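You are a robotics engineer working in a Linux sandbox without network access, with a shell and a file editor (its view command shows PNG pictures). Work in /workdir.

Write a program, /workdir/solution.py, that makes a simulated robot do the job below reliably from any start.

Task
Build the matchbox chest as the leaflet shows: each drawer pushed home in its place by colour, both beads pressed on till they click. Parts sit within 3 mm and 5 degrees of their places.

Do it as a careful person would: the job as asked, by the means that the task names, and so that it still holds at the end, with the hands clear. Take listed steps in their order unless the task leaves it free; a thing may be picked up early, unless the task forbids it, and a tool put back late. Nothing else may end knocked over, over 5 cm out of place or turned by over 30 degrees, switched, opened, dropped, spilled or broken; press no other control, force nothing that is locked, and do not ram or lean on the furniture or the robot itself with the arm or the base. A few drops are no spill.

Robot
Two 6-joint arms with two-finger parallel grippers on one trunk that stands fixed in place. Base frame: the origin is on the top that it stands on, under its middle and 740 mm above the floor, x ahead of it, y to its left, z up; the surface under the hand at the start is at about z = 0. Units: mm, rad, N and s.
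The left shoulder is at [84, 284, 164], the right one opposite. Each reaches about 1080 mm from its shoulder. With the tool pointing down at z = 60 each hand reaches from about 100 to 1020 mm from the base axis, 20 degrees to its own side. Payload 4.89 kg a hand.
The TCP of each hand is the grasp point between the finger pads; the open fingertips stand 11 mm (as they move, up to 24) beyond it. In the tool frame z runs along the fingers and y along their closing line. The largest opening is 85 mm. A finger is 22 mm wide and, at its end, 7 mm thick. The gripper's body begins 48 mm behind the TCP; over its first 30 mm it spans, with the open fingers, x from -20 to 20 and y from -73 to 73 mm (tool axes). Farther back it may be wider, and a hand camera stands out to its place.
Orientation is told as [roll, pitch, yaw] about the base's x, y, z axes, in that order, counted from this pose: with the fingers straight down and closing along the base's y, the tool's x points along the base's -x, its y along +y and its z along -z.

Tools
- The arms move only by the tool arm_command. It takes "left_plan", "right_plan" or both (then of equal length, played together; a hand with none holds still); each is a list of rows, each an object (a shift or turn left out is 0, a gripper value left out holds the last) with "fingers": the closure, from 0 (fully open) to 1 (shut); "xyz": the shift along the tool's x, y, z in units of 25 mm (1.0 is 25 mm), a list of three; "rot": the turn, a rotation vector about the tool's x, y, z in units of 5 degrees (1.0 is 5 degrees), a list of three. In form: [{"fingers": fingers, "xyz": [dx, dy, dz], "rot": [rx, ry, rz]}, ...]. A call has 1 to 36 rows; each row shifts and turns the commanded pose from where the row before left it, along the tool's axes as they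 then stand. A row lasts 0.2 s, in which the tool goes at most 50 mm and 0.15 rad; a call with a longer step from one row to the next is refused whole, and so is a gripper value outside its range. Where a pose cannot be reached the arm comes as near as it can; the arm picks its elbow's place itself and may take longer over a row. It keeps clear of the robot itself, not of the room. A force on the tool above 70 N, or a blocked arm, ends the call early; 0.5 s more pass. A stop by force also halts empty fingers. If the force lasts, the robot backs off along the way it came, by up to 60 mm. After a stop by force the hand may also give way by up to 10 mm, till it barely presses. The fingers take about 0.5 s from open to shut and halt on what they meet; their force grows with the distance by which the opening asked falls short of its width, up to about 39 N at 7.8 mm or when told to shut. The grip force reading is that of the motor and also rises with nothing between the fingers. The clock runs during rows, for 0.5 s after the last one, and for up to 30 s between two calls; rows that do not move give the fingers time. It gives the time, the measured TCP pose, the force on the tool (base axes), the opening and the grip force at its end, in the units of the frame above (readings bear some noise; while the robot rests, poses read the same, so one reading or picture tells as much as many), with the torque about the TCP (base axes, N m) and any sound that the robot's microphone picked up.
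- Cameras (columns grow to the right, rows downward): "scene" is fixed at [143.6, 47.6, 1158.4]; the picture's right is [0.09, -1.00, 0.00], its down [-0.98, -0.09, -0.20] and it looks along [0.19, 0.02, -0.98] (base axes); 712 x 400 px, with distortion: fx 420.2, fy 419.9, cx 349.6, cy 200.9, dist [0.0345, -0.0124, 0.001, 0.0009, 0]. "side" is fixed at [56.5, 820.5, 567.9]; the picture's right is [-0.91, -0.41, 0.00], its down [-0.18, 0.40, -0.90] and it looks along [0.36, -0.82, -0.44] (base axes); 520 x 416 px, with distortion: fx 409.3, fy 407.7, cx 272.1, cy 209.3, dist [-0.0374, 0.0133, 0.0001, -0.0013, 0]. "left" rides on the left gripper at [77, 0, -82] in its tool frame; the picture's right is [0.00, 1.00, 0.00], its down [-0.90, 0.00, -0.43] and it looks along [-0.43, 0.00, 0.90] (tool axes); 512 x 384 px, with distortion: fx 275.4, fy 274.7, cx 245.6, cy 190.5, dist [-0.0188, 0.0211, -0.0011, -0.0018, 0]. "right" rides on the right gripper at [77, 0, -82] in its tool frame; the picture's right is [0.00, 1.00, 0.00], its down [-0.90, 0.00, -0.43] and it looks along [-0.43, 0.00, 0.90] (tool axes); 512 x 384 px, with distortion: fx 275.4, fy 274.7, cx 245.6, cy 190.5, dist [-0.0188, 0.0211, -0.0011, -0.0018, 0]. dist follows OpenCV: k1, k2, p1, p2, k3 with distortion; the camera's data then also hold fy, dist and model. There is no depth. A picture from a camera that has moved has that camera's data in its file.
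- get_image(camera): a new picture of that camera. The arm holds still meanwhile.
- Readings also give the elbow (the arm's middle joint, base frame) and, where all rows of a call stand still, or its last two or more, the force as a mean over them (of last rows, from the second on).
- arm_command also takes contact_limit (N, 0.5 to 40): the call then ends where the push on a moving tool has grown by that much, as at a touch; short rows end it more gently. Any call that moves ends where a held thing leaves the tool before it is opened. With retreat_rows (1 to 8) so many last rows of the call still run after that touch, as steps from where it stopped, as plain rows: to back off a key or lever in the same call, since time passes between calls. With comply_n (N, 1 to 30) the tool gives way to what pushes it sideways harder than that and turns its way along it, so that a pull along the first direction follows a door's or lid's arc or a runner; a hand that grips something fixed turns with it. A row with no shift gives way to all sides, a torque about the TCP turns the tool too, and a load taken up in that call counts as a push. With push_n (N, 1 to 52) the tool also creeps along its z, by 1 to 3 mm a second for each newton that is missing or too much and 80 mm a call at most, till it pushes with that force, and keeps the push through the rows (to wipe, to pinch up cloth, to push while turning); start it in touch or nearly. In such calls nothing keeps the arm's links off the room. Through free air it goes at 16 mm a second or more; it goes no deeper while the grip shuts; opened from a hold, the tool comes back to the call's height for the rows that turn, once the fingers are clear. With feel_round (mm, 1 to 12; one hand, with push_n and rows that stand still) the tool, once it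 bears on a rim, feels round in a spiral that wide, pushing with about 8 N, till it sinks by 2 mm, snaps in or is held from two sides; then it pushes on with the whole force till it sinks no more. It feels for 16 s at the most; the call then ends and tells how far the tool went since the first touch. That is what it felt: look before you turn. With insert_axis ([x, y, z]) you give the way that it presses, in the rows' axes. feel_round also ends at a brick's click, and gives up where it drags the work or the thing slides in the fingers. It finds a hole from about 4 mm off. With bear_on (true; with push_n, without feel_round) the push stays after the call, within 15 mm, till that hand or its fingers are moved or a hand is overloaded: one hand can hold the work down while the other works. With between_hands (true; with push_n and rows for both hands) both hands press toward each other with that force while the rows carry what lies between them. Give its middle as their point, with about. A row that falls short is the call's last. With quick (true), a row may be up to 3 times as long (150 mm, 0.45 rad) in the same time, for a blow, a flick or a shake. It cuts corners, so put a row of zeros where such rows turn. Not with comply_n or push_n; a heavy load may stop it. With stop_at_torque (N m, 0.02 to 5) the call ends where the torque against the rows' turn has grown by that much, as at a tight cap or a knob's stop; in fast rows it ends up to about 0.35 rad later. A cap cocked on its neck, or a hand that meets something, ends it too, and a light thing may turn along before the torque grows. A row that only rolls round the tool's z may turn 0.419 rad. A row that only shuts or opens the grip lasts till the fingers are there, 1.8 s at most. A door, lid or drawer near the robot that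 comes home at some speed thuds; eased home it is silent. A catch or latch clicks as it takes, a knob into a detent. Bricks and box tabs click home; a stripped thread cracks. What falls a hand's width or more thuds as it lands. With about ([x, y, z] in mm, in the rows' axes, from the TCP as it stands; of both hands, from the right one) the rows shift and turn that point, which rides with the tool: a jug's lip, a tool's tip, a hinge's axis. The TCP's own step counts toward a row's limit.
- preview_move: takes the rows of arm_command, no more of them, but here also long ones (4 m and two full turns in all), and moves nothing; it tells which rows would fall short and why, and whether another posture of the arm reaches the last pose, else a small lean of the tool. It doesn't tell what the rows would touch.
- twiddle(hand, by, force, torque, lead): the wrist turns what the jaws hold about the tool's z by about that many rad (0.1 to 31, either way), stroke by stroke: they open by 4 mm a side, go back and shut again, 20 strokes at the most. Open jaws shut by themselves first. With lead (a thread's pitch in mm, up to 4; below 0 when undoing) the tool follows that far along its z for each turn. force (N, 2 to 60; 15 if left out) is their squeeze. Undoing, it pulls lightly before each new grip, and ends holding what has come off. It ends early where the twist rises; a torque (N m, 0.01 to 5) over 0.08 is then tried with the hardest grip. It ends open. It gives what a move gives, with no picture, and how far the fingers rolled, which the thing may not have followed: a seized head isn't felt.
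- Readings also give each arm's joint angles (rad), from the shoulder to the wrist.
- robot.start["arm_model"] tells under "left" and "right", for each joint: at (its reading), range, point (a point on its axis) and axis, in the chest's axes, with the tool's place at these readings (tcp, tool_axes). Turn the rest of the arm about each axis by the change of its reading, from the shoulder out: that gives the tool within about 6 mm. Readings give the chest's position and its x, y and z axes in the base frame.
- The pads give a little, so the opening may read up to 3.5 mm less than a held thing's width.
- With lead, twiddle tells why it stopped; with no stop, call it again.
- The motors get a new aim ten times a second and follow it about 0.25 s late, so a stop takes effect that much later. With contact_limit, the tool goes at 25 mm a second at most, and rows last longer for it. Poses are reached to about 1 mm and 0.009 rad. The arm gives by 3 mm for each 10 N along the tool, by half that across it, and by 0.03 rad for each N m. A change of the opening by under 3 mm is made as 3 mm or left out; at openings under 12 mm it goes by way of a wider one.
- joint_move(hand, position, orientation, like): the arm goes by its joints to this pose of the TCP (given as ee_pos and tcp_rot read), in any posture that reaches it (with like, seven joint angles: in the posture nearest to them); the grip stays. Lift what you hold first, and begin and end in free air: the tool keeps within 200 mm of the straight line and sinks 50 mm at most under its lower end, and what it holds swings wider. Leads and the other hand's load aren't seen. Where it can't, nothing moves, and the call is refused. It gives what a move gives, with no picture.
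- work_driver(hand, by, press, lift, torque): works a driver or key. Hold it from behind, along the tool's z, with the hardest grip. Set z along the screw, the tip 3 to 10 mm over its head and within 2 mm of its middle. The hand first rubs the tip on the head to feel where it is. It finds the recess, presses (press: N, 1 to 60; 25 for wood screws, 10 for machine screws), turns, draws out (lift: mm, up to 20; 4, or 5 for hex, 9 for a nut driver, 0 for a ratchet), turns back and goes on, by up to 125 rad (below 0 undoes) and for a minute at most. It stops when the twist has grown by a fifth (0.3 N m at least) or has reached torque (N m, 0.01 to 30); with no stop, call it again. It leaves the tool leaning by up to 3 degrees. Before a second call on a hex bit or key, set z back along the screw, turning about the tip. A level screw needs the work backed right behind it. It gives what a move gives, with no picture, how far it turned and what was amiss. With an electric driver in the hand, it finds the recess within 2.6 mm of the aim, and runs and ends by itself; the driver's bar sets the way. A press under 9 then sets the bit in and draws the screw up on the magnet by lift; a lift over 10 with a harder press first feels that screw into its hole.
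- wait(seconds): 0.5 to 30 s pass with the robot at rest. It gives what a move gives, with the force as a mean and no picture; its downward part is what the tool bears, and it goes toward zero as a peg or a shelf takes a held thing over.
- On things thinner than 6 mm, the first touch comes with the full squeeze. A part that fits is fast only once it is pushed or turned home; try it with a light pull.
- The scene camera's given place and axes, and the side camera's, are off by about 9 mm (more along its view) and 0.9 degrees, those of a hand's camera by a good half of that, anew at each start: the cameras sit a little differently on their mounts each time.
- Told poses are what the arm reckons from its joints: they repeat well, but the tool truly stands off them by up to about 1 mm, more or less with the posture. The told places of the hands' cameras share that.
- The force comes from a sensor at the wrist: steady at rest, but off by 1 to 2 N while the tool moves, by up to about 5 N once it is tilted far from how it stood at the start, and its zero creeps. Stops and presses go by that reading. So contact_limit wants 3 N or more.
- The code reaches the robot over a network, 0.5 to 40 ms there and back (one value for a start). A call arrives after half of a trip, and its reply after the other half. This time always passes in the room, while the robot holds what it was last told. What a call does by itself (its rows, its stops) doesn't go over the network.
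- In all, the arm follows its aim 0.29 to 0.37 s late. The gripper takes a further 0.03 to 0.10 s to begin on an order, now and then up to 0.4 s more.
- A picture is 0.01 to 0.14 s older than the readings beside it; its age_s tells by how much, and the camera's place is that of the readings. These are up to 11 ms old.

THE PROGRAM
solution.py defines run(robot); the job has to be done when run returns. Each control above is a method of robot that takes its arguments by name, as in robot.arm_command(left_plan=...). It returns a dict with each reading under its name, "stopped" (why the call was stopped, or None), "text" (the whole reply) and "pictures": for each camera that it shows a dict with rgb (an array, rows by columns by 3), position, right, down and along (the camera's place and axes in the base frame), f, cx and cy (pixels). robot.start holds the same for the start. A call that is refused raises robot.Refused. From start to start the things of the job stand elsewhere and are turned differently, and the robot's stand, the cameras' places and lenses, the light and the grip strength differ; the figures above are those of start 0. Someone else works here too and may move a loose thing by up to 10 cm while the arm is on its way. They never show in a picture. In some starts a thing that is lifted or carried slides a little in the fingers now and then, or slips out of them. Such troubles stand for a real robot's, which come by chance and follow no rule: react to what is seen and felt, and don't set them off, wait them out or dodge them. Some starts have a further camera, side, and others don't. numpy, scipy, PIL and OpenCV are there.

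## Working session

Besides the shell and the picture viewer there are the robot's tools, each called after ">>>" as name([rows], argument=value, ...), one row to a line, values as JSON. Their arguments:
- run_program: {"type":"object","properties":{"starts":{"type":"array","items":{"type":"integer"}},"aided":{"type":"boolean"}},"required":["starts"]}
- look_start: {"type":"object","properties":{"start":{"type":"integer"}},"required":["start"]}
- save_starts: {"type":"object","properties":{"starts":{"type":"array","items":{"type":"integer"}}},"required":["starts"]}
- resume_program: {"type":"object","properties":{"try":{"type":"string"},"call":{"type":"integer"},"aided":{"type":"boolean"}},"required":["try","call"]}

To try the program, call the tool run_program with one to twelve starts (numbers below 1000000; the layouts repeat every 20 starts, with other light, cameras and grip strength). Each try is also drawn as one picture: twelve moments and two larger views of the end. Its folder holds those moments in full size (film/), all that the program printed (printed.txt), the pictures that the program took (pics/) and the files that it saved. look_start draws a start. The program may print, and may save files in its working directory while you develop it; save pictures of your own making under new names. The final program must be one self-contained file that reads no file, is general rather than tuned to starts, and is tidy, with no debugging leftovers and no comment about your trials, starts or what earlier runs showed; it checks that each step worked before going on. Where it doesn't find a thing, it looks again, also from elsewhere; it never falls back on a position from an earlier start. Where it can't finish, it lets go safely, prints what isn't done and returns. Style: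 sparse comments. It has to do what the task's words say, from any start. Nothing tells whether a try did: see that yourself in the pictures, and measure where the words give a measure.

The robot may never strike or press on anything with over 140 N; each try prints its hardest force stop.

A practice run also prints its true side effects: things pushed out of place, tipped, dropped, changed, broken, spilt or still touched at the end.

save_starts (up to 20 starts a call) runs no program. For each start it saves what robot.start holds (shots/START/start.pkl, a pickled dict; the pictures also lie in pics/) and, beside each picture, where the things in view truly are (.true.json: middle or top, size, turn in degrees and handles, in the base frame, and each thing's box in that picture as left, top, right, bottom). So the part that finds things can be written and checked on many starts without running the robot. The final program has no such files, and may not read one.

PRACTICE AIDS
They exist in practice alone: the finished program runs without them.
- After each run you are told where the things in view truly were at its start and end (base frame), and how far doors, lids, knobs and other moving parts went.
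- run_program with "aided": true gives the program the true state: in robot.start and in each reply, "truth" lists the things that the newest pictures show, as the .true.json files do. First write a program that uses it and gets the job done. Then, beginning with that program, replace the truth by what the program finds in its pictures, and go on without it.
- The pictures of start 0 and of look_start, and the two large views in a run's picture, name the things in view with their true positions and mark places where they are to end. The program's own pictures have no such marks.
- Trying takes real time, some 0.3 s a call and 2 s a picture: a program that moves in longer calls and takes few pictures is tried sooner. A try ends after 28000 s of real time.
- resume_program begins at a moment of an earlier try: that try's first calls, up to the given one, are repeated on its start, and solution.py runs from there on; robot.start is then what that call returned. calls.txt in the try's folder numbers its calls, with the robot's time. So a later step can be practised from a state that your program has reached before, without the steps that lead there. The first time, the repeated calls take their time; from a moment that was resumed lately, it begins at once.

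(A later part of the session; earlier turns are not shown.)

```bash
cd /workdir && cat src/g_task.py
```

```text
# ---------------------------------------------------------------- the job

SPOT_YAWS = (0, 30, -30, 60, -60, 90, -90, 135, -135, 180)
HANDOVERS = [shift(x, 0, z) @ turn("z", yaw) for x, z in ((370, 215), (430, 260)) for yaw in (0, 20, -20, 35, -35)]
HOME, NEARLY_HOME = 1.6, 2.8  # how far short a part may be seen to sit; the second if more pushing doesn't help
PLAIN = {STOREY: 0.6, TOP: 0.6, DRAWER: 0.35, BEAD: 0.35, CREST: 0.2}  # least share of the edges that show close by
LENS = np.array([77.0, 0, -82])
SURVEY = (  # x, y, z, yaw, lean, roll of the right hand
    (338, 200, 320, 0, -20, 0), (338, -50, 320, 0, -20, 0), (298, 50, 272, -80, -15, 0), (366, 18, 185, -85, 5, 0),
    (385, -83, 190, -40, -20, 0), (291, -30, 170, 0, 22, 0), (340, -99, 175, 0, 0, 20), (339, 59, 175, 0, 0, -20),
    (385, -57, 190, 40, -20, 0), (362, -97, 185, 80, 5, 0), (327, 100, 270, 70, -15, 0), (318, 230, 230, 0, 0, 0),
)


def aimed(eye, target, yaw):
    """Tool pose that has the camera at eye and the target just under the fingertips in its picture."""
    d = (target - eye) @ turn("z", yaw)[:3, :3] / norm(target - eye)
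    T = tool_pose((0, 0, 0), yaw, np.degrees(np.arcsin(d[0])) - 18, np.degrees(np.arctan2(d[1], -d[2])))
    T[:3, 3] = eye - apply(T, LENS)
    return T


class Builder:
    def __init__(self, robot):
        self.robot = robot
        self.world = World()
        self.left, self.right = self.arms = [Arm(robot, side, self.world) for side in ("left", "right")]
        self.arm, self.inspected, self.searches, self.shoves = self.right, None, 0, []
        world = self.world
        base = SimpleNamespace(part=world.plinth)
        storeys = [Seat(f"storey {k + 1}", world.storeys, base, shift(z=12 + 27 * k)) for k in range(3)]
        top = Seat("top", [world.top], base, shift(z=93))
        beads = [Seat(f"{side} bead", world.beads, base, shift(0, y, 102))
                 for side, y in (("left", POST_Y), ("right", -POST_Y))]
        drawers = [Seat(f"{colour} drawer of {storey.name}", [d for d in world.drawers if d.colour == colour],
                        storey, shift(-0.8, y, 2.5))
                   for storey, row in zip(storeys, LEAFLET_ROWS) for colour, y in zip(row, (BAY_Y, -BAY_Y))]
        self.seats = [*storeys, top, *beads, Seat("crest", [world.crest], top, shift(18, 0, 1)), *drawers]

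    def partner(self, arm):
        return self.left if arm is self.right else self.right

    def use(self, arm):
        self.partner(arm).park()
        self.arm = arm
        return arm

    def nearest(self, point):
        """Both arms, the one on the point's side first."""
        return self.arms if point[1] > self.world.board[1, 3] + 60 else self.arms[::-1]

    # ---- looking

    def tour(self, arm):
        self.use(arm).fingers(85)
        views = []
        for x, y, z, yaw, lean, roll in SURVEY:
            if arm.go(tool_pose((x, arm.sign * (y + 90) - 90, z), arm.sign * yaw, lean, arm.sign * roll)):
                views.append(arm.picture())
        return views

    def survey(self):
        world = self.world
        for arm in self.arms:
            arm.move(shift(min(0, 380 - arm.T[0, 3])) @ arm.T)
        views, cloud = [], []
        for arm in (self.right, self.left):
            views.append(self.tour(arm))
            cloud.append(calibrate(arm.camera, views[-1]))
            dbg('cal', arm.side, arm.camera.correction[:3, 3].round(1), len(cloud[-1]))  #DEV
        views = views[0] + views[1]
        if not world.find(world.plinth, views) and not world.find(world.plinth, self.tour(self.right)):
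            raise Trouble("the plinth is not to be seen")
        world.lay_out(np.vstack(cloud))
        views += self.scan(apply(world.board, [(0, 370, 0), (0, -370, 0)]), (180, 90, -90))
        for part in world.loose:
            world.find(part, views)
            dbg('found', part)  #DEV
        for part in world.loose:
            if part.T is None:
                self.search(part)

    def look(self, arm, target, azimuth, elevation, distance):
        """A picture of the target from that side, if the hand can get there."""
        eye = target + distance * turn("yz", (-elevation, azimuth))[:3, 0]
        before = arm.T

        def effort(T):
            yaw, lean, roll = tool_angles(T)
            return np.hypot(lean, roll) + 0.12 * abs(wrap(yaw - tool_angles(before)[0]))

        poses = sorted((aimed(eye, target, yaw) for yaw in range(0, 360, 30)), key=effort)
        for T in [T for T in poses if abs(arm.wind(T)) < 150 and T[2, 3] < 350 and arm.clearance(T) > 15][:3]:
            if arm.go(T):
                view = arm.picture()
                if T[0, 3] < 120:  # beside the trunk there is no room to turn
                    arm.go(before)
                return view
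        return None

    def scan(self, places, azimuths):
        views = []
        for place in places:
            arm = self.use(self.nearest(place)[0])
            arm.fingers(85)
            views += [self.look(arm, place, azimuth, 66, 320) for azimuth in azimuths]
        return [view for view in views if view]

    def search(self, part, near=None):
        """Find a part anew: about where it was, then everywhere, each time from other sides."""
        world, part.T = self.world, None
        azimuths = np.array([180, 90, 0, -90]) + 25 * self.searches
        self.searches += 1
        areas = [apply(world.board, [(-50, y, 0) for y in (340, 130, -130, -340)])]
        if near is not None:
            areas.insert(0, [np.array([np.clip(near[0], 200, 440), near[1], 20])])
        for places in areas:
            views = self.scan(places, azimuths)
            for tumbled in {part.tumbled, True}:
                if world.find(part, views, tumbled):
                    part.tumbled = tumbled
                    return True
        return False

    def strays(self, views):
        """Loose parts that should show in the views and don't."""
        lost = []
        for part in self.world.others():
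            others = self.world.others(part)
            near = [v for v in views if not part.placed and norm(v.eye[:3, 3] - part.middle) < 300
                    and len(visible_edges(part, part.T, v, others)[0]) > (20 if part.shape is BEAD else 50)]
            if near and fit(part, part.T, near, others, (3, 1.5), (2, 2, 2, 3, 3, 3))[1] < 0.25:
                lost.append(part)
        return lost

    def examine(self, arm, part):
        """Look at a part closely from several sides, to know just how it lies; False if it is gone."""
        world, shape = self.world, part.shape
        elevation, distance = {BEAD: (52, 150), STOREY: (50, 220), TOP: (62, 220)}.get(shape, (60, 190))
        facing = heading(part.T) if shape is not BEAD else 0
        unsure = part.tumbled and shape is DRAWER
        elevation -= 10 * unsure
        self.use(arm).fingers(85)
        views = []
        for azimuth in facing + np.array([180, 0, 90, -90]):
            looks = (self.look(arm, part.middle, azimuth + aside, elevation + higher, distance + 4 * higher)
                     for aside, higher in ((0, 0), (25, 0), (-25, 0), (0, 14)))
            views += islice(filter(None, looks), 1)
            plain = shape is CREST or abs(evidence(part, part.T, views, world.others(part))) > 0.25
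            if len(views) > 1 and plain and not unsure:
                break
        if not views:
            raise Trouble(f"the {part.name} can't be looked at")
        up = "xyz"[np.argmax(abs(part.T[2, :3]))]
        turns = [turn(up, angle) for angle in range(0, 360, {DRAWER: 90, STOREY: 180, TOP: 180}.get(shape, 360))]
        if unsure:
            turns += [turned @ turn("x", 180) for turned in turns]
        guesses = [part.T @ shift(*shape.middle) @ turned @ shift(*-shape.middle) for turned in turns]
        score, T = world.best_of(part, guesses, views)
        found = score > 0.4
        if found:
            part.T = T
        dbg('examined', part, round(score, 2), len(views))  #DEV
        lost = [other for other in self.strays(views) if other is not part] + ([] if found else [part])
        self.recover(lost)
        return not lost

    def recover(self, lost):
        places = [part.middle for part in lost]
        for part in lost:
            dbg('lost', part)  #DEV
            part.T = None
        for part, place in zip(lost, places):
            self.search(part, place)
            dbg('found again', part)  #DEV

    def inspect(self, arm, seat, tool=None):
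        """Pictures of a seat from both sides, best with the hand turned as it will work there."""
        tool = tool_pose((0, 0, 0), *seat.fitting.view) if tool is None else tool
        target = apply(seat.home, {STOREY: 20 * Z, DRAWER: -27 * X}.get(seat.pool[0].shape, 0 * Z))
        self.use(arm).fingers(85)
        views = []
        for side in (-70, 70, 0):
            for distance in (150, 180, 210, 250):
                T = pose((0, 0, 0), tool[:3, :3])
                T[:3, 3] = target - apply(T, LENS + distance * np.array([-0.33, 0, 0.94]) + side * distance / 180 * Y)
                if arm.clearance(T) > 15 and arm.go(T):
                    views.append(arm.picture())
                    break
        self.inspected = arm, tool, seat, views
        return views

    def refit(self, views, seat, level=True):
        """Fit the chest as a whole, then the part that bears the seat, which has some play."""
        world, support = self.world, seat.support.part

        def carry(moved, T):
            moved.T = T
            for other in self.seats:
                if other.part and other.part is not moved:
                    other.part.T = other.home

        carry(world.plinth, world.plinth.T)
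        T, share = fit(world.plinth, world.plinth.T, views, world.others(), (3, 1.5, 1), (2, 2, 1, 0.01, 0.01, 1),
                       riders=world.stack()[1:])
        dbg('chest', T[:3, 3].round(2), round(heading(T), 2), round(share, 2))  #DEV
        if share > 0.25:
            carry(world.plinth, shift(*T[:3, 3]) @ turn("z", heading(T)))
            T, share = fit(support, support.T, views, world.others(), (1.5, 1), (0.15, 0.15, 0.01, 0.01, 0.01, 0.1))
            dbg('support', (T - support.T)[:3, 3].round(2), round(heading(T), 2), round(share, 2))  #DEV
            if level:
                T[2, 3] += BOARD_TOP - world.plinth.T[2, 3]
                world.plinth.T[2, 3] = BOARD_TOP
                carry(support, T)

    def sighting(self, seat, part, views):
        """The pose on or by its way in at which the part is seen best; None if it isn't seen there."""
        way, others = seat.fitting.way, self.world.others(part)
        probe, give = part, [*np.where(way, 10, 1), 2, 2, 2]
        if part.shape is DRAWER:
            probe, give = Part("knob", KNOB, None, seat.home), (10, 0.3, 0.3, 0.01, 0.01, 0.01)
        seen, best = None, seat.fitting.share
        for short in np.arange(0, seat.entry, 7):
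            T, share = fit(probe, seat.short_of_home(short), views, others, (4, 2, 1), give)
            if short == 0 or share > best: dbg('verify', part.name, short, (inv(seat.home) @ T)[:3, 3].round(2), round(gap(T, seat.home)[1], 1), round(share, 2))  #DEV
            if share > best:
                seen, best = T, share + 0.05
        return seen

    # ---- planning

    def takes(self, arm, part):
        """Grips, the best first, with which the hand fits round the part as it lies."""
        options = []
        for spin, grip in product(range(0, 180, 30) if part.shape is BEAD else (0,), GRIPS[part.shape]):
            start = part.T @ turn("z", spin)
            tool = start @ grip.tool
            lean = np.degrees(np.arccos(np.clip(-tool[2, 2], -1, 1)))
            if lean < 55 and abs(tool[2, 1]) < 0.45 and abs(arm.wind(tool)) < 168:
                cost = grip.cost + max(0, lean - 25) / 5 + abs(arm.wind(tool)) / 300
                options += [(cost + k, Take(start, grip, min(85, grip.width + spare)))
                            for k, spare in enumerate((14, 8))]
        for _, take in sorted(options, key=lambda option: option[0]):
            tool = take.start @ take.grip.tool
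            if (not any(alike(tool, miss, 4, 20) for miss in part.misses)
                    and all(arm.clearance(tool @ shift(z=-back), take.opening) > 2.4 for back in (0, 12, 28, 45))
                    and arm.clearance(tool, take.grip.width, part) > 1.8):
                yield take

    def can_let_go(self, arm, part, tool, width):
        return abs(arm.wind(tool)) < 168 and all(arm.clearance(tool @ shift(z=-back), width + spare, part) > 2.2
                                                 for back, spare in ((0, 0), (0, 9), (45, 9)))

    def release(self, arm, part, seat, tool, width):
        """How far short of home the hand has to let go; None if it can't put the part in."""
        for short in seat.fitting.releases:
            T = seat.short_of_home(short) @ tool
            if T[2, 2] < 0.05 and self.can_let_go(arm, part, T, width):
                return short
        return None

    def blockers(self, seat):
        """Loose parts that lie where the hand and its part have to pass on their way in."""
        shape = seat.pool[0].shape
        grip = GRIPS[shape][0]
        points = np.vstack([apply(grip.tool, hand_skin(round(grip.width + 9))), shape.skin])
        shorts = np.linspace(seat.fitting.releases[0], seat.entry + 20, 8)
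        swept = np.vstack([apply(seat.short_of_home(short), points) for short in shorts])
        return [part for part in self.world.others() if not part.placed and separation(swept, [part], 5) < 4]

    def direct(self, arm, part, seat):
        """Plans to take the part straight to its seat."""
        for take in self.takes(arm, part):
            grip = take.grip

            def awkwardness(spin):
                yaw = tool_angles(seat.home @ spin @ grip.tool)[0]
                return abs(yaw + 60 * arm.sign * (grip.tool[2, 2] > -0.6)) - 10 * spin[0, 0]

            for spin in sorted((turn("z", angle) for angle in seat.fitting.spins), key=awkwardness):
                short = self.release(arm, part, seat, spin @ grip.tool, grip.width)
                if short is not None:
                    first, last = (seat.short_of_home(way) @ spin @ grip.tool for way in (seat.entry + 14, short))
                    if arm.clearance(first, grip.width, part) > 2.2 and arm.reaches(take.start @ grip.tool, last):
                        yield Plan(arm, take, spin, None)

    def spots(self, arm, part, tipped):
        """Poses in which the part may be put down: on the board, in easy reach, away from all else."""
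        world, radius = self.world, part.shape.radius
        grid = product(range(-125, 71, 10), [y for y in range(-350, 351, 10) if abs(y) > 110 + radius], (0,))
        places = apply(world.board, list(grid))[:, :2]
        own, other = (norm(places - BASES[a.side], axis=1) for a in (arm, self.partner(arm)))
        away = norm(places - part.middle[:2], axis=1)
< truncated lines 296-392 >
... in product((0, -6, 20, -20), ALL_ROUND[::3]):
                tool = tool_pose(behind, yaw, lean) @ shift(-11 * np.sign(lean), 0, -tip_length(0))
                if (not any(alike(tool, tried, 4, 10) for tried in self.shoves) and arm.clearance(tool, 0) > 2.4
                        and all(arm.clearance(shift(*far * way) @ tool, 0, part) > 2.4 for far in (25, 50))
                        and arm.reaches(tool) and arm.go(shift(z=30) @ tool)):
                    self.shoves.append(tool)
                    if not arm.feel(-30 * Z, 4):
                        arm.feel(50 * way, 8)
                        arm.move(shift(*-5 * way) @ arm.T)
                    arm.move(shift(z=45) @ arm.T)
                    dbg('shoved', part, way.round(1), yaw, lean, aim)  #DEV
                    return self.recover([part])
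        raise Trouble(f"the {part.name} is out of reach")

    def look_in_hand(self, arm):
        """See whether the part has slid down between the fingers or turned; False if it isn't made out there."""
        part, view = arm.held, arm.picture()
        closing = abs(arm.hold[1, :3]) > 0.7
        give = np.r_[np.where(closing, 0.3, 3), np.where(closing, 3, 0.2)]
        seen, best = part.T, fit(part, part.T, [view], (), (1, 1), (0.4, 0.4, 0.4, 0.1, 0.1, 0.1))[1]
        dbg('in hand nominal', part.name, round(best, 2))  #DEV
        for swivel, reach in ((0, 2), (0, 5), (0, 10), (12, 10), (-12, 10), (24, 10), (-24, 10)):
            guess = arm.T @ shift(z=10) @ turn("y", swivel) @ shift(z=-10) @ arm.hold
            T, share = fit(part, guess, [view], (), np.geomspace(reach, 1, 4), give)
            if share > best + 0.13 and (apply(T, part.shape.middle) - part.middle)[2] < 2.5:
                d = inv(part.T) @ T  #DEV
                dbg('in hand SLID', part.name, swivel, reach, (apply(d, part.shape.middle) - part.shape.middle).round(2), np.degrees(turn_between(np.eye(4), d)).round(2), round(share, 2))  #DEV
                seen, best = T, share
        arm.carries_at(seen)
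        return best > 0.75 * PLAIN[part.shape]

    def touch_rim(self, arm, seat, spin):
        """Feel how low a small part hangs in the fingers, by setting it on the rim beside its hole."""
        part = arm.held
        above = seat.short_of_home(seat.rim + 13) @ spin @ shift(*seat.fitting.beside)
        arm.move(above @ inv(arm.hold), contact_limit=7)
        if arm.feel(-17 * Z, 3):
            sunk = (part.T - seat.short_of_home(seat.rim))[2, 3]
            dbg('rim', part.name, round(sunk, 2), arm.force)  #DEV
            if abs(sunk) > 1.5:
                arm.carries_at(shift(z=-sunk) @ part.T)
        arm.move(shift(z=9) @ arm.T)

    def withdraw(self, arm):
        arm.let_go(min(85, arm.opening + 10))
        arm.move(arm.T @ shift(z=-45))

    def put_down(self, arm, spot):
        arm.travel(shift(z=22) @ spot @ inv(arm.hold))
        if FITTINGS[arm.held.shape].beside is None:
            self.look_in_hand(arm)
            arm.move(shift(z=15) @ spot @ inv(arm.hold), contact_limit=7)
        arm.feel((spot[2, 3] - arm.held.T[2, 3] - 2.5) * Z, 4)
        self.withdraw(arm)

    def set_aside(self, arm):
        """Put down what the hand holds, upright if it can be."""
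        part = arm.held
        for spot in (spot for tipped in part.shape.lies for spot in self.spots(arm, part, tipped)):
            tool = shift(z=2) @ spot @ inv(arm.hold)
            if self.can_put_down(arm, part, tool, arm.width) and arm.reaches(tool) and arm.go(shift(z=20) @ tool):
                return self.put_down(arm, spot)
        arm.unload()

    def hand_over(self, giver):
        """Pass a crest that was lifted lying flat to the other hand, which takes it by its faces."""
        part, taker = giver.held, self.partner(giver)
        up, ahead = (np.array([0, -giver.sign, z]) / np.sqrt(2) for z in (1, -1))
        ahead *= np.sign(giver.hold[2, 0])
        offered = pose(R=np.c_[ahead, np.cross(up, ahead), up]) @ inv(giver.hold)
        choices = [grip for grip in GRIPS[CREST] if grip.tool[2, 2] < -0.99]
        taker.fingers(25)
        for place in HANDOVERS:
            if abs(giver.wind(place @ offered)) < 168 and giver.go(place @ offered):
                grip = min(choices, key=lambda grip: abs(taker.wind(part.T @ grip.tool)))
                tool = part.T @ grip.tool
                if taker.go(tool @ shift(z=-50)):
                    break
        else:
            raise Trouble(f"the hands can't meet to pass the {part.name}")
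        taker.move(tool, contact_limit=5)
        if not taker.grab(part, inv(grip.tool), grip.width):
            self.withdraw(taker)
            taker.park()
            raise Trouble(f"the other hand didn't get hold of the {part.name}")
        self.arm = taker
        self.withdraw(giver)
        giver.park()

    def insert(self, arm, part, seat, spin):
        """Bring the held part to its seat and slide it in as far as the fingers allow."""
        fitting, entry, home = seat.fitting, seat.entry, seat.home @ spin
        way, across = seat.home[:3, :3] @ fitting.way, np.cross(fitting.way, Y)
        arm.travel(shift(*-way * (entry + 14)) @ home @ inv(arm.hold))
        for nudge in NUDGES:
            if nudge == (0, 0):
                if fitting.beside is not None:
                    self.touch_rim(arm, seat, spin)
                elif not self.look_in_hand(arm):
                    raise Trouble(f"the {part.name} doesn't sit in the fingers as it should")
            short = self.release(arm, part, seat, spin @ inv(arm.hold), arm.width)
            short = fitting.releases[-1] if short is None else short
            aside = np.multiply(nudge, fitting.steps) @ (across, Y) + 1.5 * Z * (part.shape is DRAWER)
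            arm.settle(shift(*aside - way * entry) @ home @ inv(arm.hold), way)
            if part.shape is DRAWER:
                idle = arm.idle_force()
                if not arm.push(way * 8, idle):
                    arm.feel(way * (entry - short - 8), 4)
            else:
                arm.feel(way * (entry - short + 1.5), 7)
            left = (home - part.T)[:3, 3] @ way
            dbg('insert', part.name, nudge, 'left', round(left, 2), 'short', short, (part.T - home)[:3, 3].round(2), arm.force)  #DEV
            if left < min(short + fitting.slack, seat.rim - 2.5):
                return True
            arm.move(shift(*-way * (entry + 4 - left)) @ arm.T)
        return False

    def press(self, arm, seat, part, forces):
        """Press a part down with the shut fingertips; tells whether it clicked."""
        top = (-12, 0, 9) if part.shape is TOP else part.shape.corners[:, 2].max() * Z
        pressed = tool_pose(apply(seat.home, top) + tip_length(0) * Z, 0)
        high = (part.T - seat.home)[2, 3] + 25
        arm.travel(shift(z=high) @ pressed)
        arm.fingers(0)
        arm.feel(-(high + 3) * Z, 6)
        dbg('touch', (arm.T - pressed)[2, 3], arm.force)  #DEV
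        clicked, entered = False, (arm.T - pressed)[2, 3] < seat.rim - 3
        for force in forces if entered else ():
            heard = arm.command([{}] * 6, push_n=force)["text"]
            dbg('press', force, (arm.T - pressed)[2, 3], arm.force)  #DEV
            clicked = "snap" in heard or "click" in heard
            if clicked:
                break
        arm.move(shift(z=35) @ arm.T)
        return clicked

    def push_drawer(self, arm, seat, part):
        """Push the knob with the shut fingers, bit by bit; tells whether the drawer came to bear."""
        way = seat.home[:3, 0]
        pushing = seat.home @ tool_pose((-37.3, 0, 10), 0, 10) @ shift(11, 0, 5 - tip_length(0))
        out = (seat.home - part.T)[:3, 3] @ way
        arm.travel(shift(*-way * (out + 18) + 30 * Z) @ pushing)
        arm.fingers(0)
        arm.move(shift(*-way * (out + 8)) @ pushing, contact_limit=7)
        idle = arm.idle_force()
        stops = (*range(int(out) // 10 * 10, 0, -10), 3, 1, 0, -1, -2, -3)
        bears = any(arm.push(way * ((pushing - arm.aim)[:3, 3] @ way - stop), idle, 1.8 if stop > 1 else 0.9)
                    for stop in stops)
        dbg('pushed', (arm.T - pushing)[:3, 3].round(2), arm.force, bears)  #DEV
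        arm.feel(-way * 15, 10)
        return bears

    def check(self, arm, seat, part, lean=0):
        """Look how far the part is from home; None if it isn't in the seat."""
        seat.part, part.placed, part.T = part, True, seat.home
        views = self.inspect(arm, seat, tool_pose((0, 0, 0), *np.add(seat.fitting.view, (0, lean))))
        self.refit(views, seat, level=False)
        seen = self.sighting(seat, part, views)
        short = seat.shortfall(seen)
        if short is None:
            seat.vacate(None if part.shape is DRAWER else seen)
        else:
            part.T = seat.short_of_home(short)
        return short

    def finish(self, arm, seat):
        """Drive the part in the seat home and look that it is."""
        part = seat.part
        for attempt in range(6):
            felt = True
            if part.shape is DRAWER:
                felt = self.push_drawer(arm, seat, part)
            elif part.shape is BEAD:
                felt = self.press(arm, seat, part, (25, 38, 50))
            elif attempt:
                self.press(arm, seat, part, (6 + 3 * attempt,))
            short = self.check(arm, seat, part)
            if part.shape is DRAWER and seat.part and short > NEARLY_HOME and not felt:
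                seat.vacate()
            if not seat.part:
                arm.lost = (part, seat.home[:3, 3]) if part.T is None else None
                raise Trouble(f"the {part.name} is not in its seat")
            if short < (HOME if attempt < 3 else NEARLY_HOME) and (felt or attempt):
                seat.done = True
                return
        raise Trouble(f"the {part.name} doesn't go home")

    def retrieve(self, arm, seat):
        """Find the part that got away; it may have fallen into its seat."""
        (part, near), arm.lost = arm.lost, None
        part.tumbled = True
        arm.move(arm.T @ shift(z=-30))
        if part in seat.pool and norm((near - seat.home[:3, 3])[:2]) < 110:
            self.check(arm, seat, part, lean=10)
        if part.T is None:
            self.search(part, near)
        dbg('found again', part)  #DEV

    def install(self, part, seat):
        """One go at putting the part in the seat; with no seat, at moving it out of the way."""
        part.tries += 1
        if part.T is None and not self.search(part):
            raise Trouble(f"a {part.name} is not to be seen")
        if not self.examine(self.nearest(part.middle)[0], part):
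            return
        plan = len(part.misses) < 3 and next(self.plans(part, seat), None)
        if not plan:
            part.misses = []
            return self.shove(part)
        arm, take, spin, spot = plan
        if spot is not None:
            dbg('staging', part.name, arm.side, tool_angles(take.start @ take.grip.tool).round(), tool_angles(spot @ take.grip.tool).round(), spot[:3, 3].round(), spot[2, 2].round(1))  #DEV
            if self.pick(arm, part, take):
                self.hand_over(arm) if part.shape is CREST and spot[2, 2] < 0.5 else self.put_down(arm, spot)
            return
        tool = seat.home @ spin @ take.grip.tool
        dbg('plan', arm.side, 'cost', round(take.grip.cost, 1), take.opening, tool_angles(take.start @ take.grip.tool).round(), tool_angles(tool).round())  #DEV
        last = self.inspected
        fresh = last and last[0] is arm and gap(last[1], tool)[1] < 25 and gap(last[2].home, seat.home)[0] < 60
        self.refit(last[3] if fresh else self.inspect(arm, seat, tool), seat)
        if not self.pick(arm, part, take):
            return
        self.inspected = None
        if not self.insert(arm, part, seat, spin):
            raise Trouble(f"the {part.name} doesn't go in")
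        self.withdraw(arm)
        seat.part, part.placed = part, True

    def effort(self, part):
        take = part.T is not None and next(self.takes(self.nearest(part.middle)[0], part), None)
        return 10 * part.tries + (take.grip.cost if take else 30)

    def step(self, seat):
        """Do the next thing that the seat needs."""
        if self.arm.held:
            self.set_aside(self.arm)
        elif self.arm.lost:
            self.retrieve(self.arm, seat)
        elif seat.part:
            self.finish(self.arm, seat)
        else:
            blockers = self.blockers(seat)
            part = min(blockers or [part for part in seat.pool if not part.placed], key=self.effort)
            self.install(part, seat if part in seat.pool and len(blockers) < 2 else None)

    def fill(self, seat):
        troubles = Counter()
        for _ in range(24):
            if seat.done or not self.arm.held and max(troubles.values(), default=0) > 3:
                break
            try:
                self.step(seat)
            except (Trouble, self.robot.Refused) as trouble:
                dbg('TROUBLE', trouble)  #DEV
                if not troubles[str(trouble)]:
                    print(f"{seat.name}: {trouble}")
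                troubles[str(trouble)] += 1

    def review(self):
        """Look the whole chest over for what has come loose."""
        middle = self.seats[-3]
        views = self.inspect(self.right, middle, tool_pose((0, 0, 0), 0, 30))
        self.refit(views, middle, level=False)
        for seat in self.seats[4:]:
            if seat.done:
                short = seat.shortfall(self.sighting(seat, seat.part, views))
                if short is None or short > HOME:
                    short = self.check(self.right, seat, seat.part)
                seat.done = short is not None and short < HOME

    def build(self):
        self.survey()
        for seat in self.seats:
            if checkpoint(self, seat): continue  #DEV
            self.fill(seat)
            if not seat.done and seat in self.seats[:4]:
                return
        for _ in range(3):
            dbg('===== review')  #DEV
            self.review()
            undone = [seat for seat in self.seats if not seat.done]
            for seat in undone:
                self.fill(seat)
            if not any(seat.done for seat in undone):
                break

    def leave(self):
        """Put down what is still held, and take the hands away."""
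        for arm in self.arms:
            with suppress(Trouble, self.robot.Refused):
                if arm.held:
                    self.set_aside(arm)
            for action in (arm.unload, arm.park):
                with suppress(Trouble, self.robot.Refused):
                    action()


def run(robot):
    builder = Builder(robot)
    try:
        builder.build()
    except (Trouble, robot.Refused) as trouble:
        print(trouble)
    builder.leave()
    missing = [seat.name for seat in builder.seats if not seat.done]
    print(f"Not done: {', '.join(missing)}." if missing else "The chest is built.")
```

```bash
cd /workdir && sed -n 290,400p src/g_task.py
```

```text
        """Poses in which the part may be put down: on the board, in easy reach, away from all else."""
        world, radius = self.world, part.shape.radius
        grid = product(range(-125, 71, 10), [y for y in range(-350, 351, 10) if abs(y) > 110 + radius], (0,))
        places = apply(world.board, list(grid))[:, :2]
        own, other = (norm(places - BASES[a.side], axis=1) for a in (arm, self.partner(arm)))
        away = norm(places - part.middle[:2], axis=1)
        things = np.vstack([apply(t.T, t.shape.skin[::3])[:, :2] for t in (*world.others(part), world.stand)])
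        room = KDTree(things).query(places)[0] - radius
        free = (places[:, 0] > 260) & (own > 300) & (other > 440) & (room > 10) & ((away > 50) | bool(arm.held))
        poses = []
        while free.any() and len(poses) < 3 * len(SPOT_YAWS):
            place = places[free][np.argmax((np.minimum(room, 80) - 0.08 * away)[free])]
            poses += [world.rest(part.shape, place, turn("z", yaw) @ tipped) for yaw in SPOT_YAWS]
            free &= norm(places - place, axis=1) > 80
        return poses

    def can_put_down(self, arm, part, tool, width):
        return tool[2, 2] < -0.57 and abs(tool[2, 1]) < 0.2 and self.can_let_go(arm, part, tool, width)

    def staged(self, arm, part, tipped):
        """Plans to put the part down in the open, where it is better to take."""
        spots = self.spots(arm, part, tipped)
        for take in self.takes(arm, part):
            for spot in spots:
                first, last = take.start @ take.grip.tool, spot @ take.grip.tool
                if self.can_put_down(arm, part, last, take.grip.width) and arm.reaches(first, last):
                    yield Plan(arm, take, None, spot)

    def plans(self, part, seat):
        """Plans for the part, the best first; with no seat, only to move it out of the way."""
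        arms = self.nearest(part.middle)
        for arm in (*arms, arms[0]) if seat else ():
            yield from self.direct(self.use(arm), part, seat)
        for tipped, arm in product(part.shape.lies, arms):
            if tipped[2, 2] > part.T[2, 2] - 0.4:
                yield from self.staged(self.use(arm), part, tipped)
        if part.shape is BEAD and part.T[2, 2] < 0.5:
            part.T = shift(*part.middle - BEAD.middle)  # it is round enough to be moved by any grip
            yield from self.plans(part, None)

    # ---- handling

    def pick(self, arm, part, take):
        """Take the part; False if it has been moved meanwhile or isn't held."""
        world, grip, part.T = self.world, take.grip, take.start
        hover = part.T @ grip.tool @ shift(z=-45)
        self.use(arm).fingers(85 if arm.clearance(hover, 85) > 5 else take.opening)
        arm.travel(hover)
        view = arm.picture()
        turning = np.multiply((0.5, 0.5, 2), 0.3 if part.shape is BEAD else 1)
        T, share = fit(part, part.T, [view], world.others(part), (5, 2, 1), (1.5, 1.5, 0.7, *turning))
        dbg('hover', part.name, (T - part.T)[:3, 3].round(2), np.round(gap(T, part.T), 2), round(share, 2))  #DEV
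        there = share > PLAIN[part.shape] and gap(T, part.T)[0] < 4
        lost = [other for other in self.strays([view]) if other is not part] + ([] if there else [part])
        if lost:
            self.recover(lost)
            return False
        if T[2, 2] > 0.999 and abs(T[2, 3] - BOARD_TOP) < 1.5 and part.shape is not CREST:
            T = shift(*T[:2, 3], BOARD_TOP) @ turn("z", heading(T))
        part.T = T
        tool = T @ grip.tool
        arm.fingers(take.opening)
        arm.move(tool @ shift(z=-30))
        arm.feel(tool[:3, 3] - arm.aim[:3, 3], 5)
        miss = apply(inv(arm.T), tool[:3, 3])
        dbg('down', miss.round(2), arm.force)  #DEV
        if norm(miss) < 2.5 and arm.grab(part, shift(miss[0], 0, miss[2]) @ inv(grip.tool), grip.width):
            part.misses = []
            lifts = shift(z=35) @ arm.T, arm.T @ shift(z=-100)  # straight up, or out from under something
            arm.move(max(lifts, key=lambda T: min(5, arm.clearance(T), arm.clearance(shift(z=45) @ T))))
            dbg('lift', (arm.T - tool)[:3, 3].round())  #DEV
            return True
        dbg('not gripped', arm.opening)  #DEV
        part.misses.append(tool)
        arm.fingers(take.opening)
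        arm.move(arm.T @ shift(z=-50))
        return False

    def shove(self, part):
        """With the shut fingertips, lay flat a part that stands on edge, or push one into the open."""
        world, points = self.world, apply(part.T, part.shape.skin)
        low, high = points[:, 2].min(), points[:, 2].max()
        things = [thing for thing in world.others(part) + world.fixed + world.robot
                  if apply(thing.T, thing.shape.corners)[:, 2].max() > low + 4]

        def room(way):
            gaps = [min(solid.distance(apply(inv(thing.T), points + far * way)).min()
                        for thing in things for solid in thing.shape.solids) for far in (0, 12, 25, 45)]
            return gaps[-1] - 100 * (min(gaps) < min(0, gaps[0]) - 2)

        face = part.T[:3, 0 if part.shape is CREST else 2]
        if part.shape is not BEAD and abs(face[2]) < 0.3 and part.T[2, 2] < 0.9:
            ways, aims = np.outer((-1, 1), face * (1, 1, 0)), [(high - 10) * Z]
        elif part.shape is BEAD and high < BOARD_TOP + 10 and separation(points, [world.leaflet]) < 25:
            ways = [np.sign(part.middle - world.leaflet.middle) * Y]  # along the gap between board and leaflet
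            aims = [(x, 0, BOARD_TOP + z) for z in (0.2, 1.4) for x in (3, 1, -1, -6)]
        else:
            ways, aims = sorted(RING, key=room, reverse=True), [(low + 3) * Z]
        for arm, way, aim in product(self.nearest(part.middle), [way for way in ways if room(way) > -20], aims):
            line = part.middle * (1, 1, 0) + aim - np.outer(range(10, 120, 2), way)
            behind = next(point for point in line if norm((points - point)[:, :2], axis=1).min() > 18)
            self.use(arm).fingers(0)
            for lean, yaw in product((0, -6, 20, -20), ALL_ROUND[::3]):
                tool = tool_pose(behind, yaw, lean) @ shift(-11 * np.sign(lean), 0, -tip_length(0))
                if (not any(alike(tool, tried, 4, 10) for tried in self.shoves) and arm.clearance(tool, 0) > 2.4
                        and all(arm.clearance(shift(*far * way) @ tool, 0, part) > 2.4 for far in (25, 50))
                        and arm.reaches(tool) and arm.go(shift(z=30) @ tool)):
                    self.shoves.append(tool)
                    if not arm.feel(-30 * Z, 4):
                        arm.feel(50 * way, 8)
                        arm.move(shift(*-5 * way) @ arm.T)
```

```bash
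cd /workdir && cat src/b_parts.py src/f_grips.py src/a_geo.py
```

```text
# ---------------------------------------------------------------- the kit

BOARD_TOP = 12.0
POST_Y, POST_TOP = 57.5, 112.0
BAY_Y = 25.0
LEAFLET_ROWS = (("blue", "green"), ("red", "blue"), ("green", "red"))  # bottom up, left then right
X, Y, Z = np.eye(3)
RING = np.c_[np.cos(np.arange(12) * np.pi / 6), np.sin(np.arange(12) * np.pi / 6), np.zeros(12)]


def window(centre, normal, across, width, height):
    """A rectangular hole in a face, as its outline and the face's normal."""
    up = np.cross(normal, across)
    return np.array([centre + a * across * width / 2 + b * up * height / 2
                     for a, b in ((-1, -1), (1, -1), (1, 1), (-1, 1))]), normal


def post_holes(height):
    return [window(y * Y + z * Z, n, X, 7.7, 7.7) for y in (-POST_Y, POST_Y) for z, n in ((0, -Z), (height, Z))]


def cues(dark, light, normal, sign=1):
    """Pairs of places that tell one side from another: the first is darker (sign 1) or it is not (-1)."""
    return [(*a, *b, *normal, sign) for a, b in zip(*np.broadcast_arrays(dark, light))]


class Shape:
    """Solids with their colour (None: the part's own), holes in the first one, and the ways to rest.

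    Each of these, upright first, has one footprint: an axis, the tips about it, and a step of yaw.
    """

    def __init__(self, pieces, holes=(), cues=(), rests=(), step=4.0):
        self.solids = [solid for solid, _ in pieces]
        self.colours = [colour for _, colour in pieces]
        self.cues = np.reshape(cues, (-1, 10))
        self.rests = [[turn("z", yaw) @ turn(axis, tip) for tip in tips for yaw in range(0, 360, spin)]
                      for axis, tips, spin in rests]
        self.lies = [turn(axis, tip) for axis, tips, _ in rests for tip in tips]
        self.skin = np.vstack([solid.skin(step) for solid in self.solids])
        self.corners = np.vstack([solid.corners for solid in self.solids])
        self.middle = (self.solids[0].corners.min(0) + self.solids[0].corners.max(0)) / 2
        self.radius = norm(self.corners - self.middle, axis=1).max()
        rows = []
        for k, solid in enumerate(self.solids):
            for a, b, first, second in solid.edges:
                rows += [(*p, *(b - a) / norm(b - a), *first, *second, *(first + second), k, 0)
                         for p in along(a, b, step)]
        for outline, normal in holes:
            for a, b in zip(outline, np.roll(outline, -1, 0)):
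                inward = outline.mean(0) - (a + b) / 2
                trim = (b - a) * (0.12 if norm(b - a) < 10 else 0.04)
                rows += [(*p, *(b - a) / norm(b - a), *normal, *normal, *inward / norm(inward), 0, 1)
                         for p in along(a + trim, b - trim, min(step, norm(b - a) / 4))]
        rows = np.array(rows)
        self.point, self.tangent, self.first, self.second, self.outward = np.split(rows[:, :15], 5, axis=1)
        self.piece, self.hole = rows[:, 15].astype(int), rows[:, 16] > 0
        self.sharp = (self.first * self.second).sum(1) < 0.3


POST = [(3.1, 12), (3.1, POST_TOP - 3), (2.2, POST_TOP - 0.9), (0.8, POST_TOP)]
PLINTH = Shape([(box(37, 74, (0, 12)), None), (lathe(POST, -POST_Y), "wood"), (lathe(POST, POST_Y), "wood")],
               rests=[("x", [0], 360)])

BAYS = np.array([(29, y, 20.5) for y in (-43, -37, -31, -19, -13, -7, 7, 13, 19, 31, 37, 43)])
PILLARS = np.sign(BAYS) * (29, 57, 19)
STOREY = Shape([(box(29, 66, (0, 27)), None)],
               post_holes(27) + [window(-29 * X + y * Y + 13.5 * Z, -X, Y, 47.6, 22.2) for y in (-BAY_Y, BAY_Y)],
               cues(BAYS - 58 * X, PILLARS - 58 * X, -X) + cues(BAYS, PILLARS, X, -1),
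               [("x", [0], 180), ("y", [90, -90], 360)])

SLOT = np.array([(18, y, 9) for y in range(-10, 11, 4)])
TOP = Shape([(box(29.5, 72, (0, 9)), None)], post_holes(9) + [window(18 * X + 9 * Z, Z, X, 5.6, 30.6)],
            cues(SLOT, SLOT - 8 * X, Z) + cues(SLOT - 36 * X, SLOT - 28 * X, Z, -1), [("x", [0], 180)])

GABLE = Solid([(x, s * y, z) for x in (-2.6, 2.6) for s in (-1, 1) for y, z in ((36, 8), (36, 12.5), (9, 40))])
CREST = Shape([(GABLE, None), (box(2.5, 14.5, (0, 8)), None)],
              rests=[("x", [0], 360), ("y", [90], 180), ("x", [134.5, -134.5, 180], 360)], step=2.5)

BEAD = Shape([(lathe([(6.2, 0), (8, 2.2), (8, 11.5), (4, 16)], n=20), None)], [(3.3 * RING[::2], -Z)],
             rests=[("y", [0], 360), ("y", [90, 139], 6), ("y", [180], 360)], step=2.5)


def knob(*profile):
    return Solid([(x, r * c, 10 + r * s) for c, s, _ in RING for x, r in profile]), "yellow"


DRAWER = Shape([(box((-27, 26.6), 23.2, (0, 20)), None), knob((-31, 2), (-33, 4.4), (-35.5, 4.4), (-37.3, 1.5))],
               [window(20 * Z, Z, X, 48.2, 42)],
               cues([(-34, y, 11) for y in (-16, -13, 13, 16)], 1.2 * RING[::3] + (-34, 0, 11), 0 * Z),
               [("x", [0], 90), ("x", [90, -90], 180), ("y", [90], 360), ("x", [180], 90)], 3.0)
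KNOB = Shape([knob((-31.5, 2), (-33.3, 4), (-35, 4), (-36.8, 1.5))], step=1.5)  # as it shows in a shaded bay


class Part:
    def __init__(self, name, shape, colour, T=None):
        self.name, self.shape, self.colour, self.T = name, shape, colour, T
        self.placed, self.tries = False, 0
        self.tumbled = False  # it may lie any way up
        self.misses = []  # poses of the hand at which it got no hold

    @property
    def middle(self):
        return apply(self.T, self.shape.middle)


# ---------------------------------------------------------------- grips and seats

Grip = namedtuple("Grip", "cost tool width")  # tool: the hand's pose in the part's axes
Take = namedtuple("Take", "start grip opening")  # start: the part's pose
Plan = namedtuple("Plan", "arm take spin spot")  # it ends in the seat, turned by spin, or at a spot in the open

# way: the direction in; rim, releases: distances from home at which the part meets its seat and may be let go;
# slack: how much sooner it may stop; beside: a shift that sets it on the rim; steps: of the search for the hole;
# view: yaw and lean of the hand that looks at the seat; share: of the part's edges that show there, at the least
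Fitting = namedtuple("Fitting", "way rim releases slack beside spins steps view share")


class Seat:
    def __init__(self, name, pool, support, offset):
        self.name, self.pool, self.support, self.offset = name, pool, support, offset
        self.part, self.done = None, False
        self.fitting = FITTINGS[pool[0].shape]
        self.rim = self.fitting.rim or POST_TOP - offset[2, 3]
        self.entry = self.rim + 5

    @property
    def home(self):
        return self.support.part.T @ self.offset

    def short_of_home(self, distance):
        return self.home @ shift(*-distance * self.fitting.way)

    def vacate(self, T=None):
        self.part.placed, self.part.T, self.part = False, T, None

    def shortfall(self, T):
        """How far from home a part at this pose is; None if it isn't in the seat."""
        if T is not None:
            offset, way = (inv(self.home) @ T)[:3, 3], self.fitting.way
            if norm(np.cross(offset, way)) < 3 and -4 < -offset @ way < self.rim - 3:
                return -offset @ way
        return None


def grips(point, width, yaws, leans, depths, sides=(0,), cost=0.0):
    """Fingertips by depth past the point and by side beside it; the first of each choice is liked best."""
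    found = []
    for (i, yaw), lean, (j, depth), side in product(enumerate(yaws), leans, enumerate(depths), sides):
        tool = tool_pose(point, yaw, lean) @ shift(side, 0, depth - tip_length(width))
        found.append(Grip(cost + i + abs(lean - leans[0]) / 10 + j + abs(side) / (width / 4), tool, width))
    return found


def bite(shape, grip):
    """Area of a finger pad that lies on the shape."""
    pad = np.mgrid[-10.5:11, :1, -37.5:0].reshape(3, -1).T + (0, grip.width / 2 - 1.5, tip_length(grip.width))
    return max((shape.solids[0].distance(apply(grip.tool, pad * (1, side, 1))) < 0).sum() for side in (1, -1))


ALL_ROUND = [0, *(s * a for a in range(15, 181, 15) for s in (1, -1))][:-1]
LENGTHWISE = (0, 15, -15, 30, -30, 48, -48)
GRIPS = {
    STOREY: grips((0, 0, 13.5), 58, (-90, 90), (0, 12, -12, 25, -25, 40, -40), (4, -3), LENGTHWISE),
    TOP: grips((0, 0, 4.5), 59, (-90, 90), (0, 12, -12, 25, -25), (2, -0.5, -3), LENGTHWISE),
    CREST: grips((0, 0, 26), 5.2, (-90, 90), (0, 15, -15, 30, -30), (7,))
    + grips((0, 0, 10.25), 72, (0, 180), (90, -90), (1.2,), (0, 6, -6)),
    BEAD: grips((0, 0, 7), 16, (0, 180), ALL_ROUND, (4, 2), (0, 3, -3, 5, -5)),
    DRAWER: grips((-21, 0, 10), 46.4, (0,), (20, 10, 30, 0, 40), (4, 1))
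    + grips((0, 0, 10), 46.4, (0, 180), ALL_ROUND, (5, 0), (0, 12, -12), 5)
    + grips((-5.3, 0, 10), 63.9, (90, -90), ALL_ROUND, (5, 1), (0,), 7),
}
GRIPS = {shape: [grip for grip in choices if bite(shape, grip) > 20] for shape, choices in GRIPS.items()}
FITTINGS = {
    STOREY: Fitting(-Z, None, (0,), 8, None, (0,), (1.3, 1.3), (-90, 0), 0.4),
    TOP: Fitting(-Z, None, (0,), 8, None, (0,), (1.3, 1.3), (-90, 0), 0.4),
    CREST: Fitting(-Z, 8, (0,), 4.5, -6.5 * X, (0, 180), (0.6, 1.0), (0, 28), 0.27),
    BEAD: Fitting(-Z, 10, (2, 3.5, 5), 4, 4.7 * Y, range(0, 360, 30), (0.8, 0.8), (0, 0), 0.4),
    DRAWER: Fitting(X, 53, range(18, 31, 2), 2.5, None, (0,), (1.2, 0.9), (0, 22), 0.33),
}
NUDGES = ((0, 0), (1, 0), (-1, 0), (0, 1), (0, -1), (0, 0), (1, 1), (-1, -1), (1, -1), (-1, 1),
          (0, 0), (2, 0), (-2, 0), (0, 2), (0, -2))
"""Build the matchbox chest: three storeys, top, beads, crest, then the drawers by colour.

Units are mm and degrees. A pose is a 4 x 4 matrix in the base frame. Every part has the axes
that it takes in the finished chest: x to the back, y to the left, z up, origin under its middle.
"""
from collections import Counter, namedtuple
from contextlib import suppress
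from functools import lru_cache
from itertools import combinations, islice, product
from types import SimpleNamespace

import cv2
import numpy as np
from scipy.optimize import least_squares, linprog
from scipy.spatial import ConvexHull, KDTree
from scipy.spatial.transform import Rotation


# ---------------------------------------------------------------- poses and solids

DOWN = np.diag([-1.0, 1.0, -1.0])
inv = np.linalg.inv
norm = np.linalg.norm


def pose(p=(0, 0, 0), R=None):
    T = np.eye(4)
    T[:3, 3] = p
    if R is not None:
        T[:3, :3] = R
    return T


def shift(x=0.0, y=0.0, z=0.0):
    return pose((x, y, z))


def turn(axis, angle):
    return pose(R=Rotation.from_euler(axis, angle, degrees=True).as_matrix())


def twist(x):
    """Pose from a shift and a rotation vector."""
    return pose(x[:3], Rotation.from_rotvec(x[3:], degrees=True).as_matrix())


def apply(T, points):
    return np.asarray(points, float) @ T[:3, :3].T + T[:3, 3]


def tool_pose(p, yaw, lean=0.0, roll=0.0):
    """Fingers down, camera on the -x side; lean tips the hand towards its camera."""
    return pose(p, Rotation.from_euler("ZXY", [yaw, roll, -lean], degrees=True).as_matrix() @ DOWN)


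def tool_angles(T):
    yaw, roll, lean = Rotation.from_matrix(T[:3, :3] @ DOWN).as_euler("ZXY", degrees=True)
    return np.array([yaw, -lean, roll])


def turn_between(A, B):
    """Rotation vector (rad, in A's axes) that takes A to B."""
    return Rotation.from_matrix(A[:3, :3].T @ B[:3, :3]).as_rotvec()


def gap(A, B):
    return norm(A[:3, 3] - B[:3, 3]), np.degrees(norm(turn_between(A, B)))


def alike(A, B, distance, angle):
    return np.less(gap(A, B), (distance, angle)).all()


def heading(T):
    return np.degrees(np.arctan2(T[1, 0] - T[0, 1], T[0, 0] + T[1, 1]))


def wrap(angle):
    return (angle + 180) % 360 - 180


def along(a, b, step):
    n = max(1, int(round(norm(b - a) / step)))
    return a + np.outer((np.arange(n) + 0.5) / n, b - a)


class Solid:
    """Convex hull of some points, with its planes and its edges."""

    def __init__(self, points):
        points = np.asarray(points, float)
        hull = ConvexHull(points)
        self.corners = points[hull.vertices]
        self.planes = np.unique(hull.equations.round(6), axis=0)
        self.edges = []
        for i, neighbours in enumerate(hull.neighbors):
            for k, j in enumerate(neighbours):
                first, second = hull.equations[[i, j], :3]
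                if i < j and first @ second < 0.9999:
                    self.edges.append((*points[np.delete(hull.simplices[i], k)], first, second))
        self.facets = points[hull.simplices]

    def distance(self, points):
        """Lower bound of the distance, negative inside."""
        return (points @ self.planes[:, :3].T + self.planes[:, 3]).max(-1)

    def hides(self, points, eye, margin):
        depth = points @ self.planes[:, :3].T + self.planes[:, 3] - margin
        rate = (eye - points) @ self.planes[:, :3].T + 1e-9
        enter = np.where(rate < 0, -depth / rate, 0).max(1)
        leave = np.where(rate > 0, -depth / rate, 1).min(1)
        return enter < leave

    def skin(self, step):
        """Points about step apart all over the surface."""
        points = []
        for a, b, c in self.facets:
            n = int(2 * max(norm(b - a), norm(c - a), norm(c - b)) / step) + 1
            i, j = np.triu_indices(n + 1)
            points.append(a + np.outer(i / n, b - a) + np.outer(1 - j / n, c - a))
        points = np.vstack(points)
        _, first = np.unique(np.floor(points / step), axis=0, return_index=True)
        return np.vstack([self.corners, points[first]])


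def box(x, y, z):
    """Each side is a half width or a (from, to) pair."""
    return Solid(list(product(*[(-s, s) if np.isscalar(s) else s for s in (x, y, z)])))


def lathe(profile, y=0.0, n=16):
    angles = np.arange(n) * 2 * np.pi / n
    return Solid([(r * np.cos(a), y + r * np.sin(a), z) for r, z in profile for a in angles])


def tip_length(opening):
    """How far the fingertips stand beyond the TCP."""
    return np.interp(opening, [0, 21, 42, 53, 64, 75, 85], [24.2, 24.3, 22.5, 20.6, 18.1, 14.9, 11.2])


@lru_cache(None)
def finger_solids(opening):
    half, tip = opening / 2, tip_length(opening)
    solids = [Solid([(a * x, b * y, z) for a in (-1, 1) for b in (-1, 1)
                     for x, y, z in ((15, 16, -48), (20, 24, -60), (20, 24, -101))])]
    for s in (-1, 1):
        outlines = (
            (11, [(half, tip), (half + 7, tip), (half, tip - 38), (half + 7, tip - 38)]),
            (8, [(half + 7, tip - 5), (half + 12, tip - 6), (half + 14, tip - 38), (half + 7, tip - 38)]),
            (14, [(half + 1, tip - 37), (half + 15, tip - 37), (half + 34, tip - 46), (half + 34, tip - 58),
                  (half + 3, tip - 58)]),
            (20, [(half + 1, tip - 43), (half + 15, tip - 40), (half + 18, tip - 50), (5, -66), (5, -90), (30, -90)]),
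            (15, [(half + 20, tip - 46), (half + 34, tip - 46), (half / 3 + 58, -92), (30, -92)]),
        )
        solids += [Solid([(x, s * y, z) for x in (-w, w) for y, z in outline]) for w, outline in outlines]
    return solids


@lru_cache(None)
def hand_skin(opening):
    outline = ((62, -90), (89, -79), (102, -103), (76, -117), (38, -126))
    camera = Solid([(x, y, z) for y in (-17, 17) for x, z in outline])
    bulk = [camera, box((-55, -28), 20, (-118, -82)), lathe([(39, -101), (39, -190)]), lathe([(55, -190), (55, -300)])]
    fingers = [solid.skin(5) for solid in finger_solids(opening)]
    return np.vstack(fingers + [solid.skin(step) for solid, step in zip(bulk, (6, 8, 12, 20))])
```

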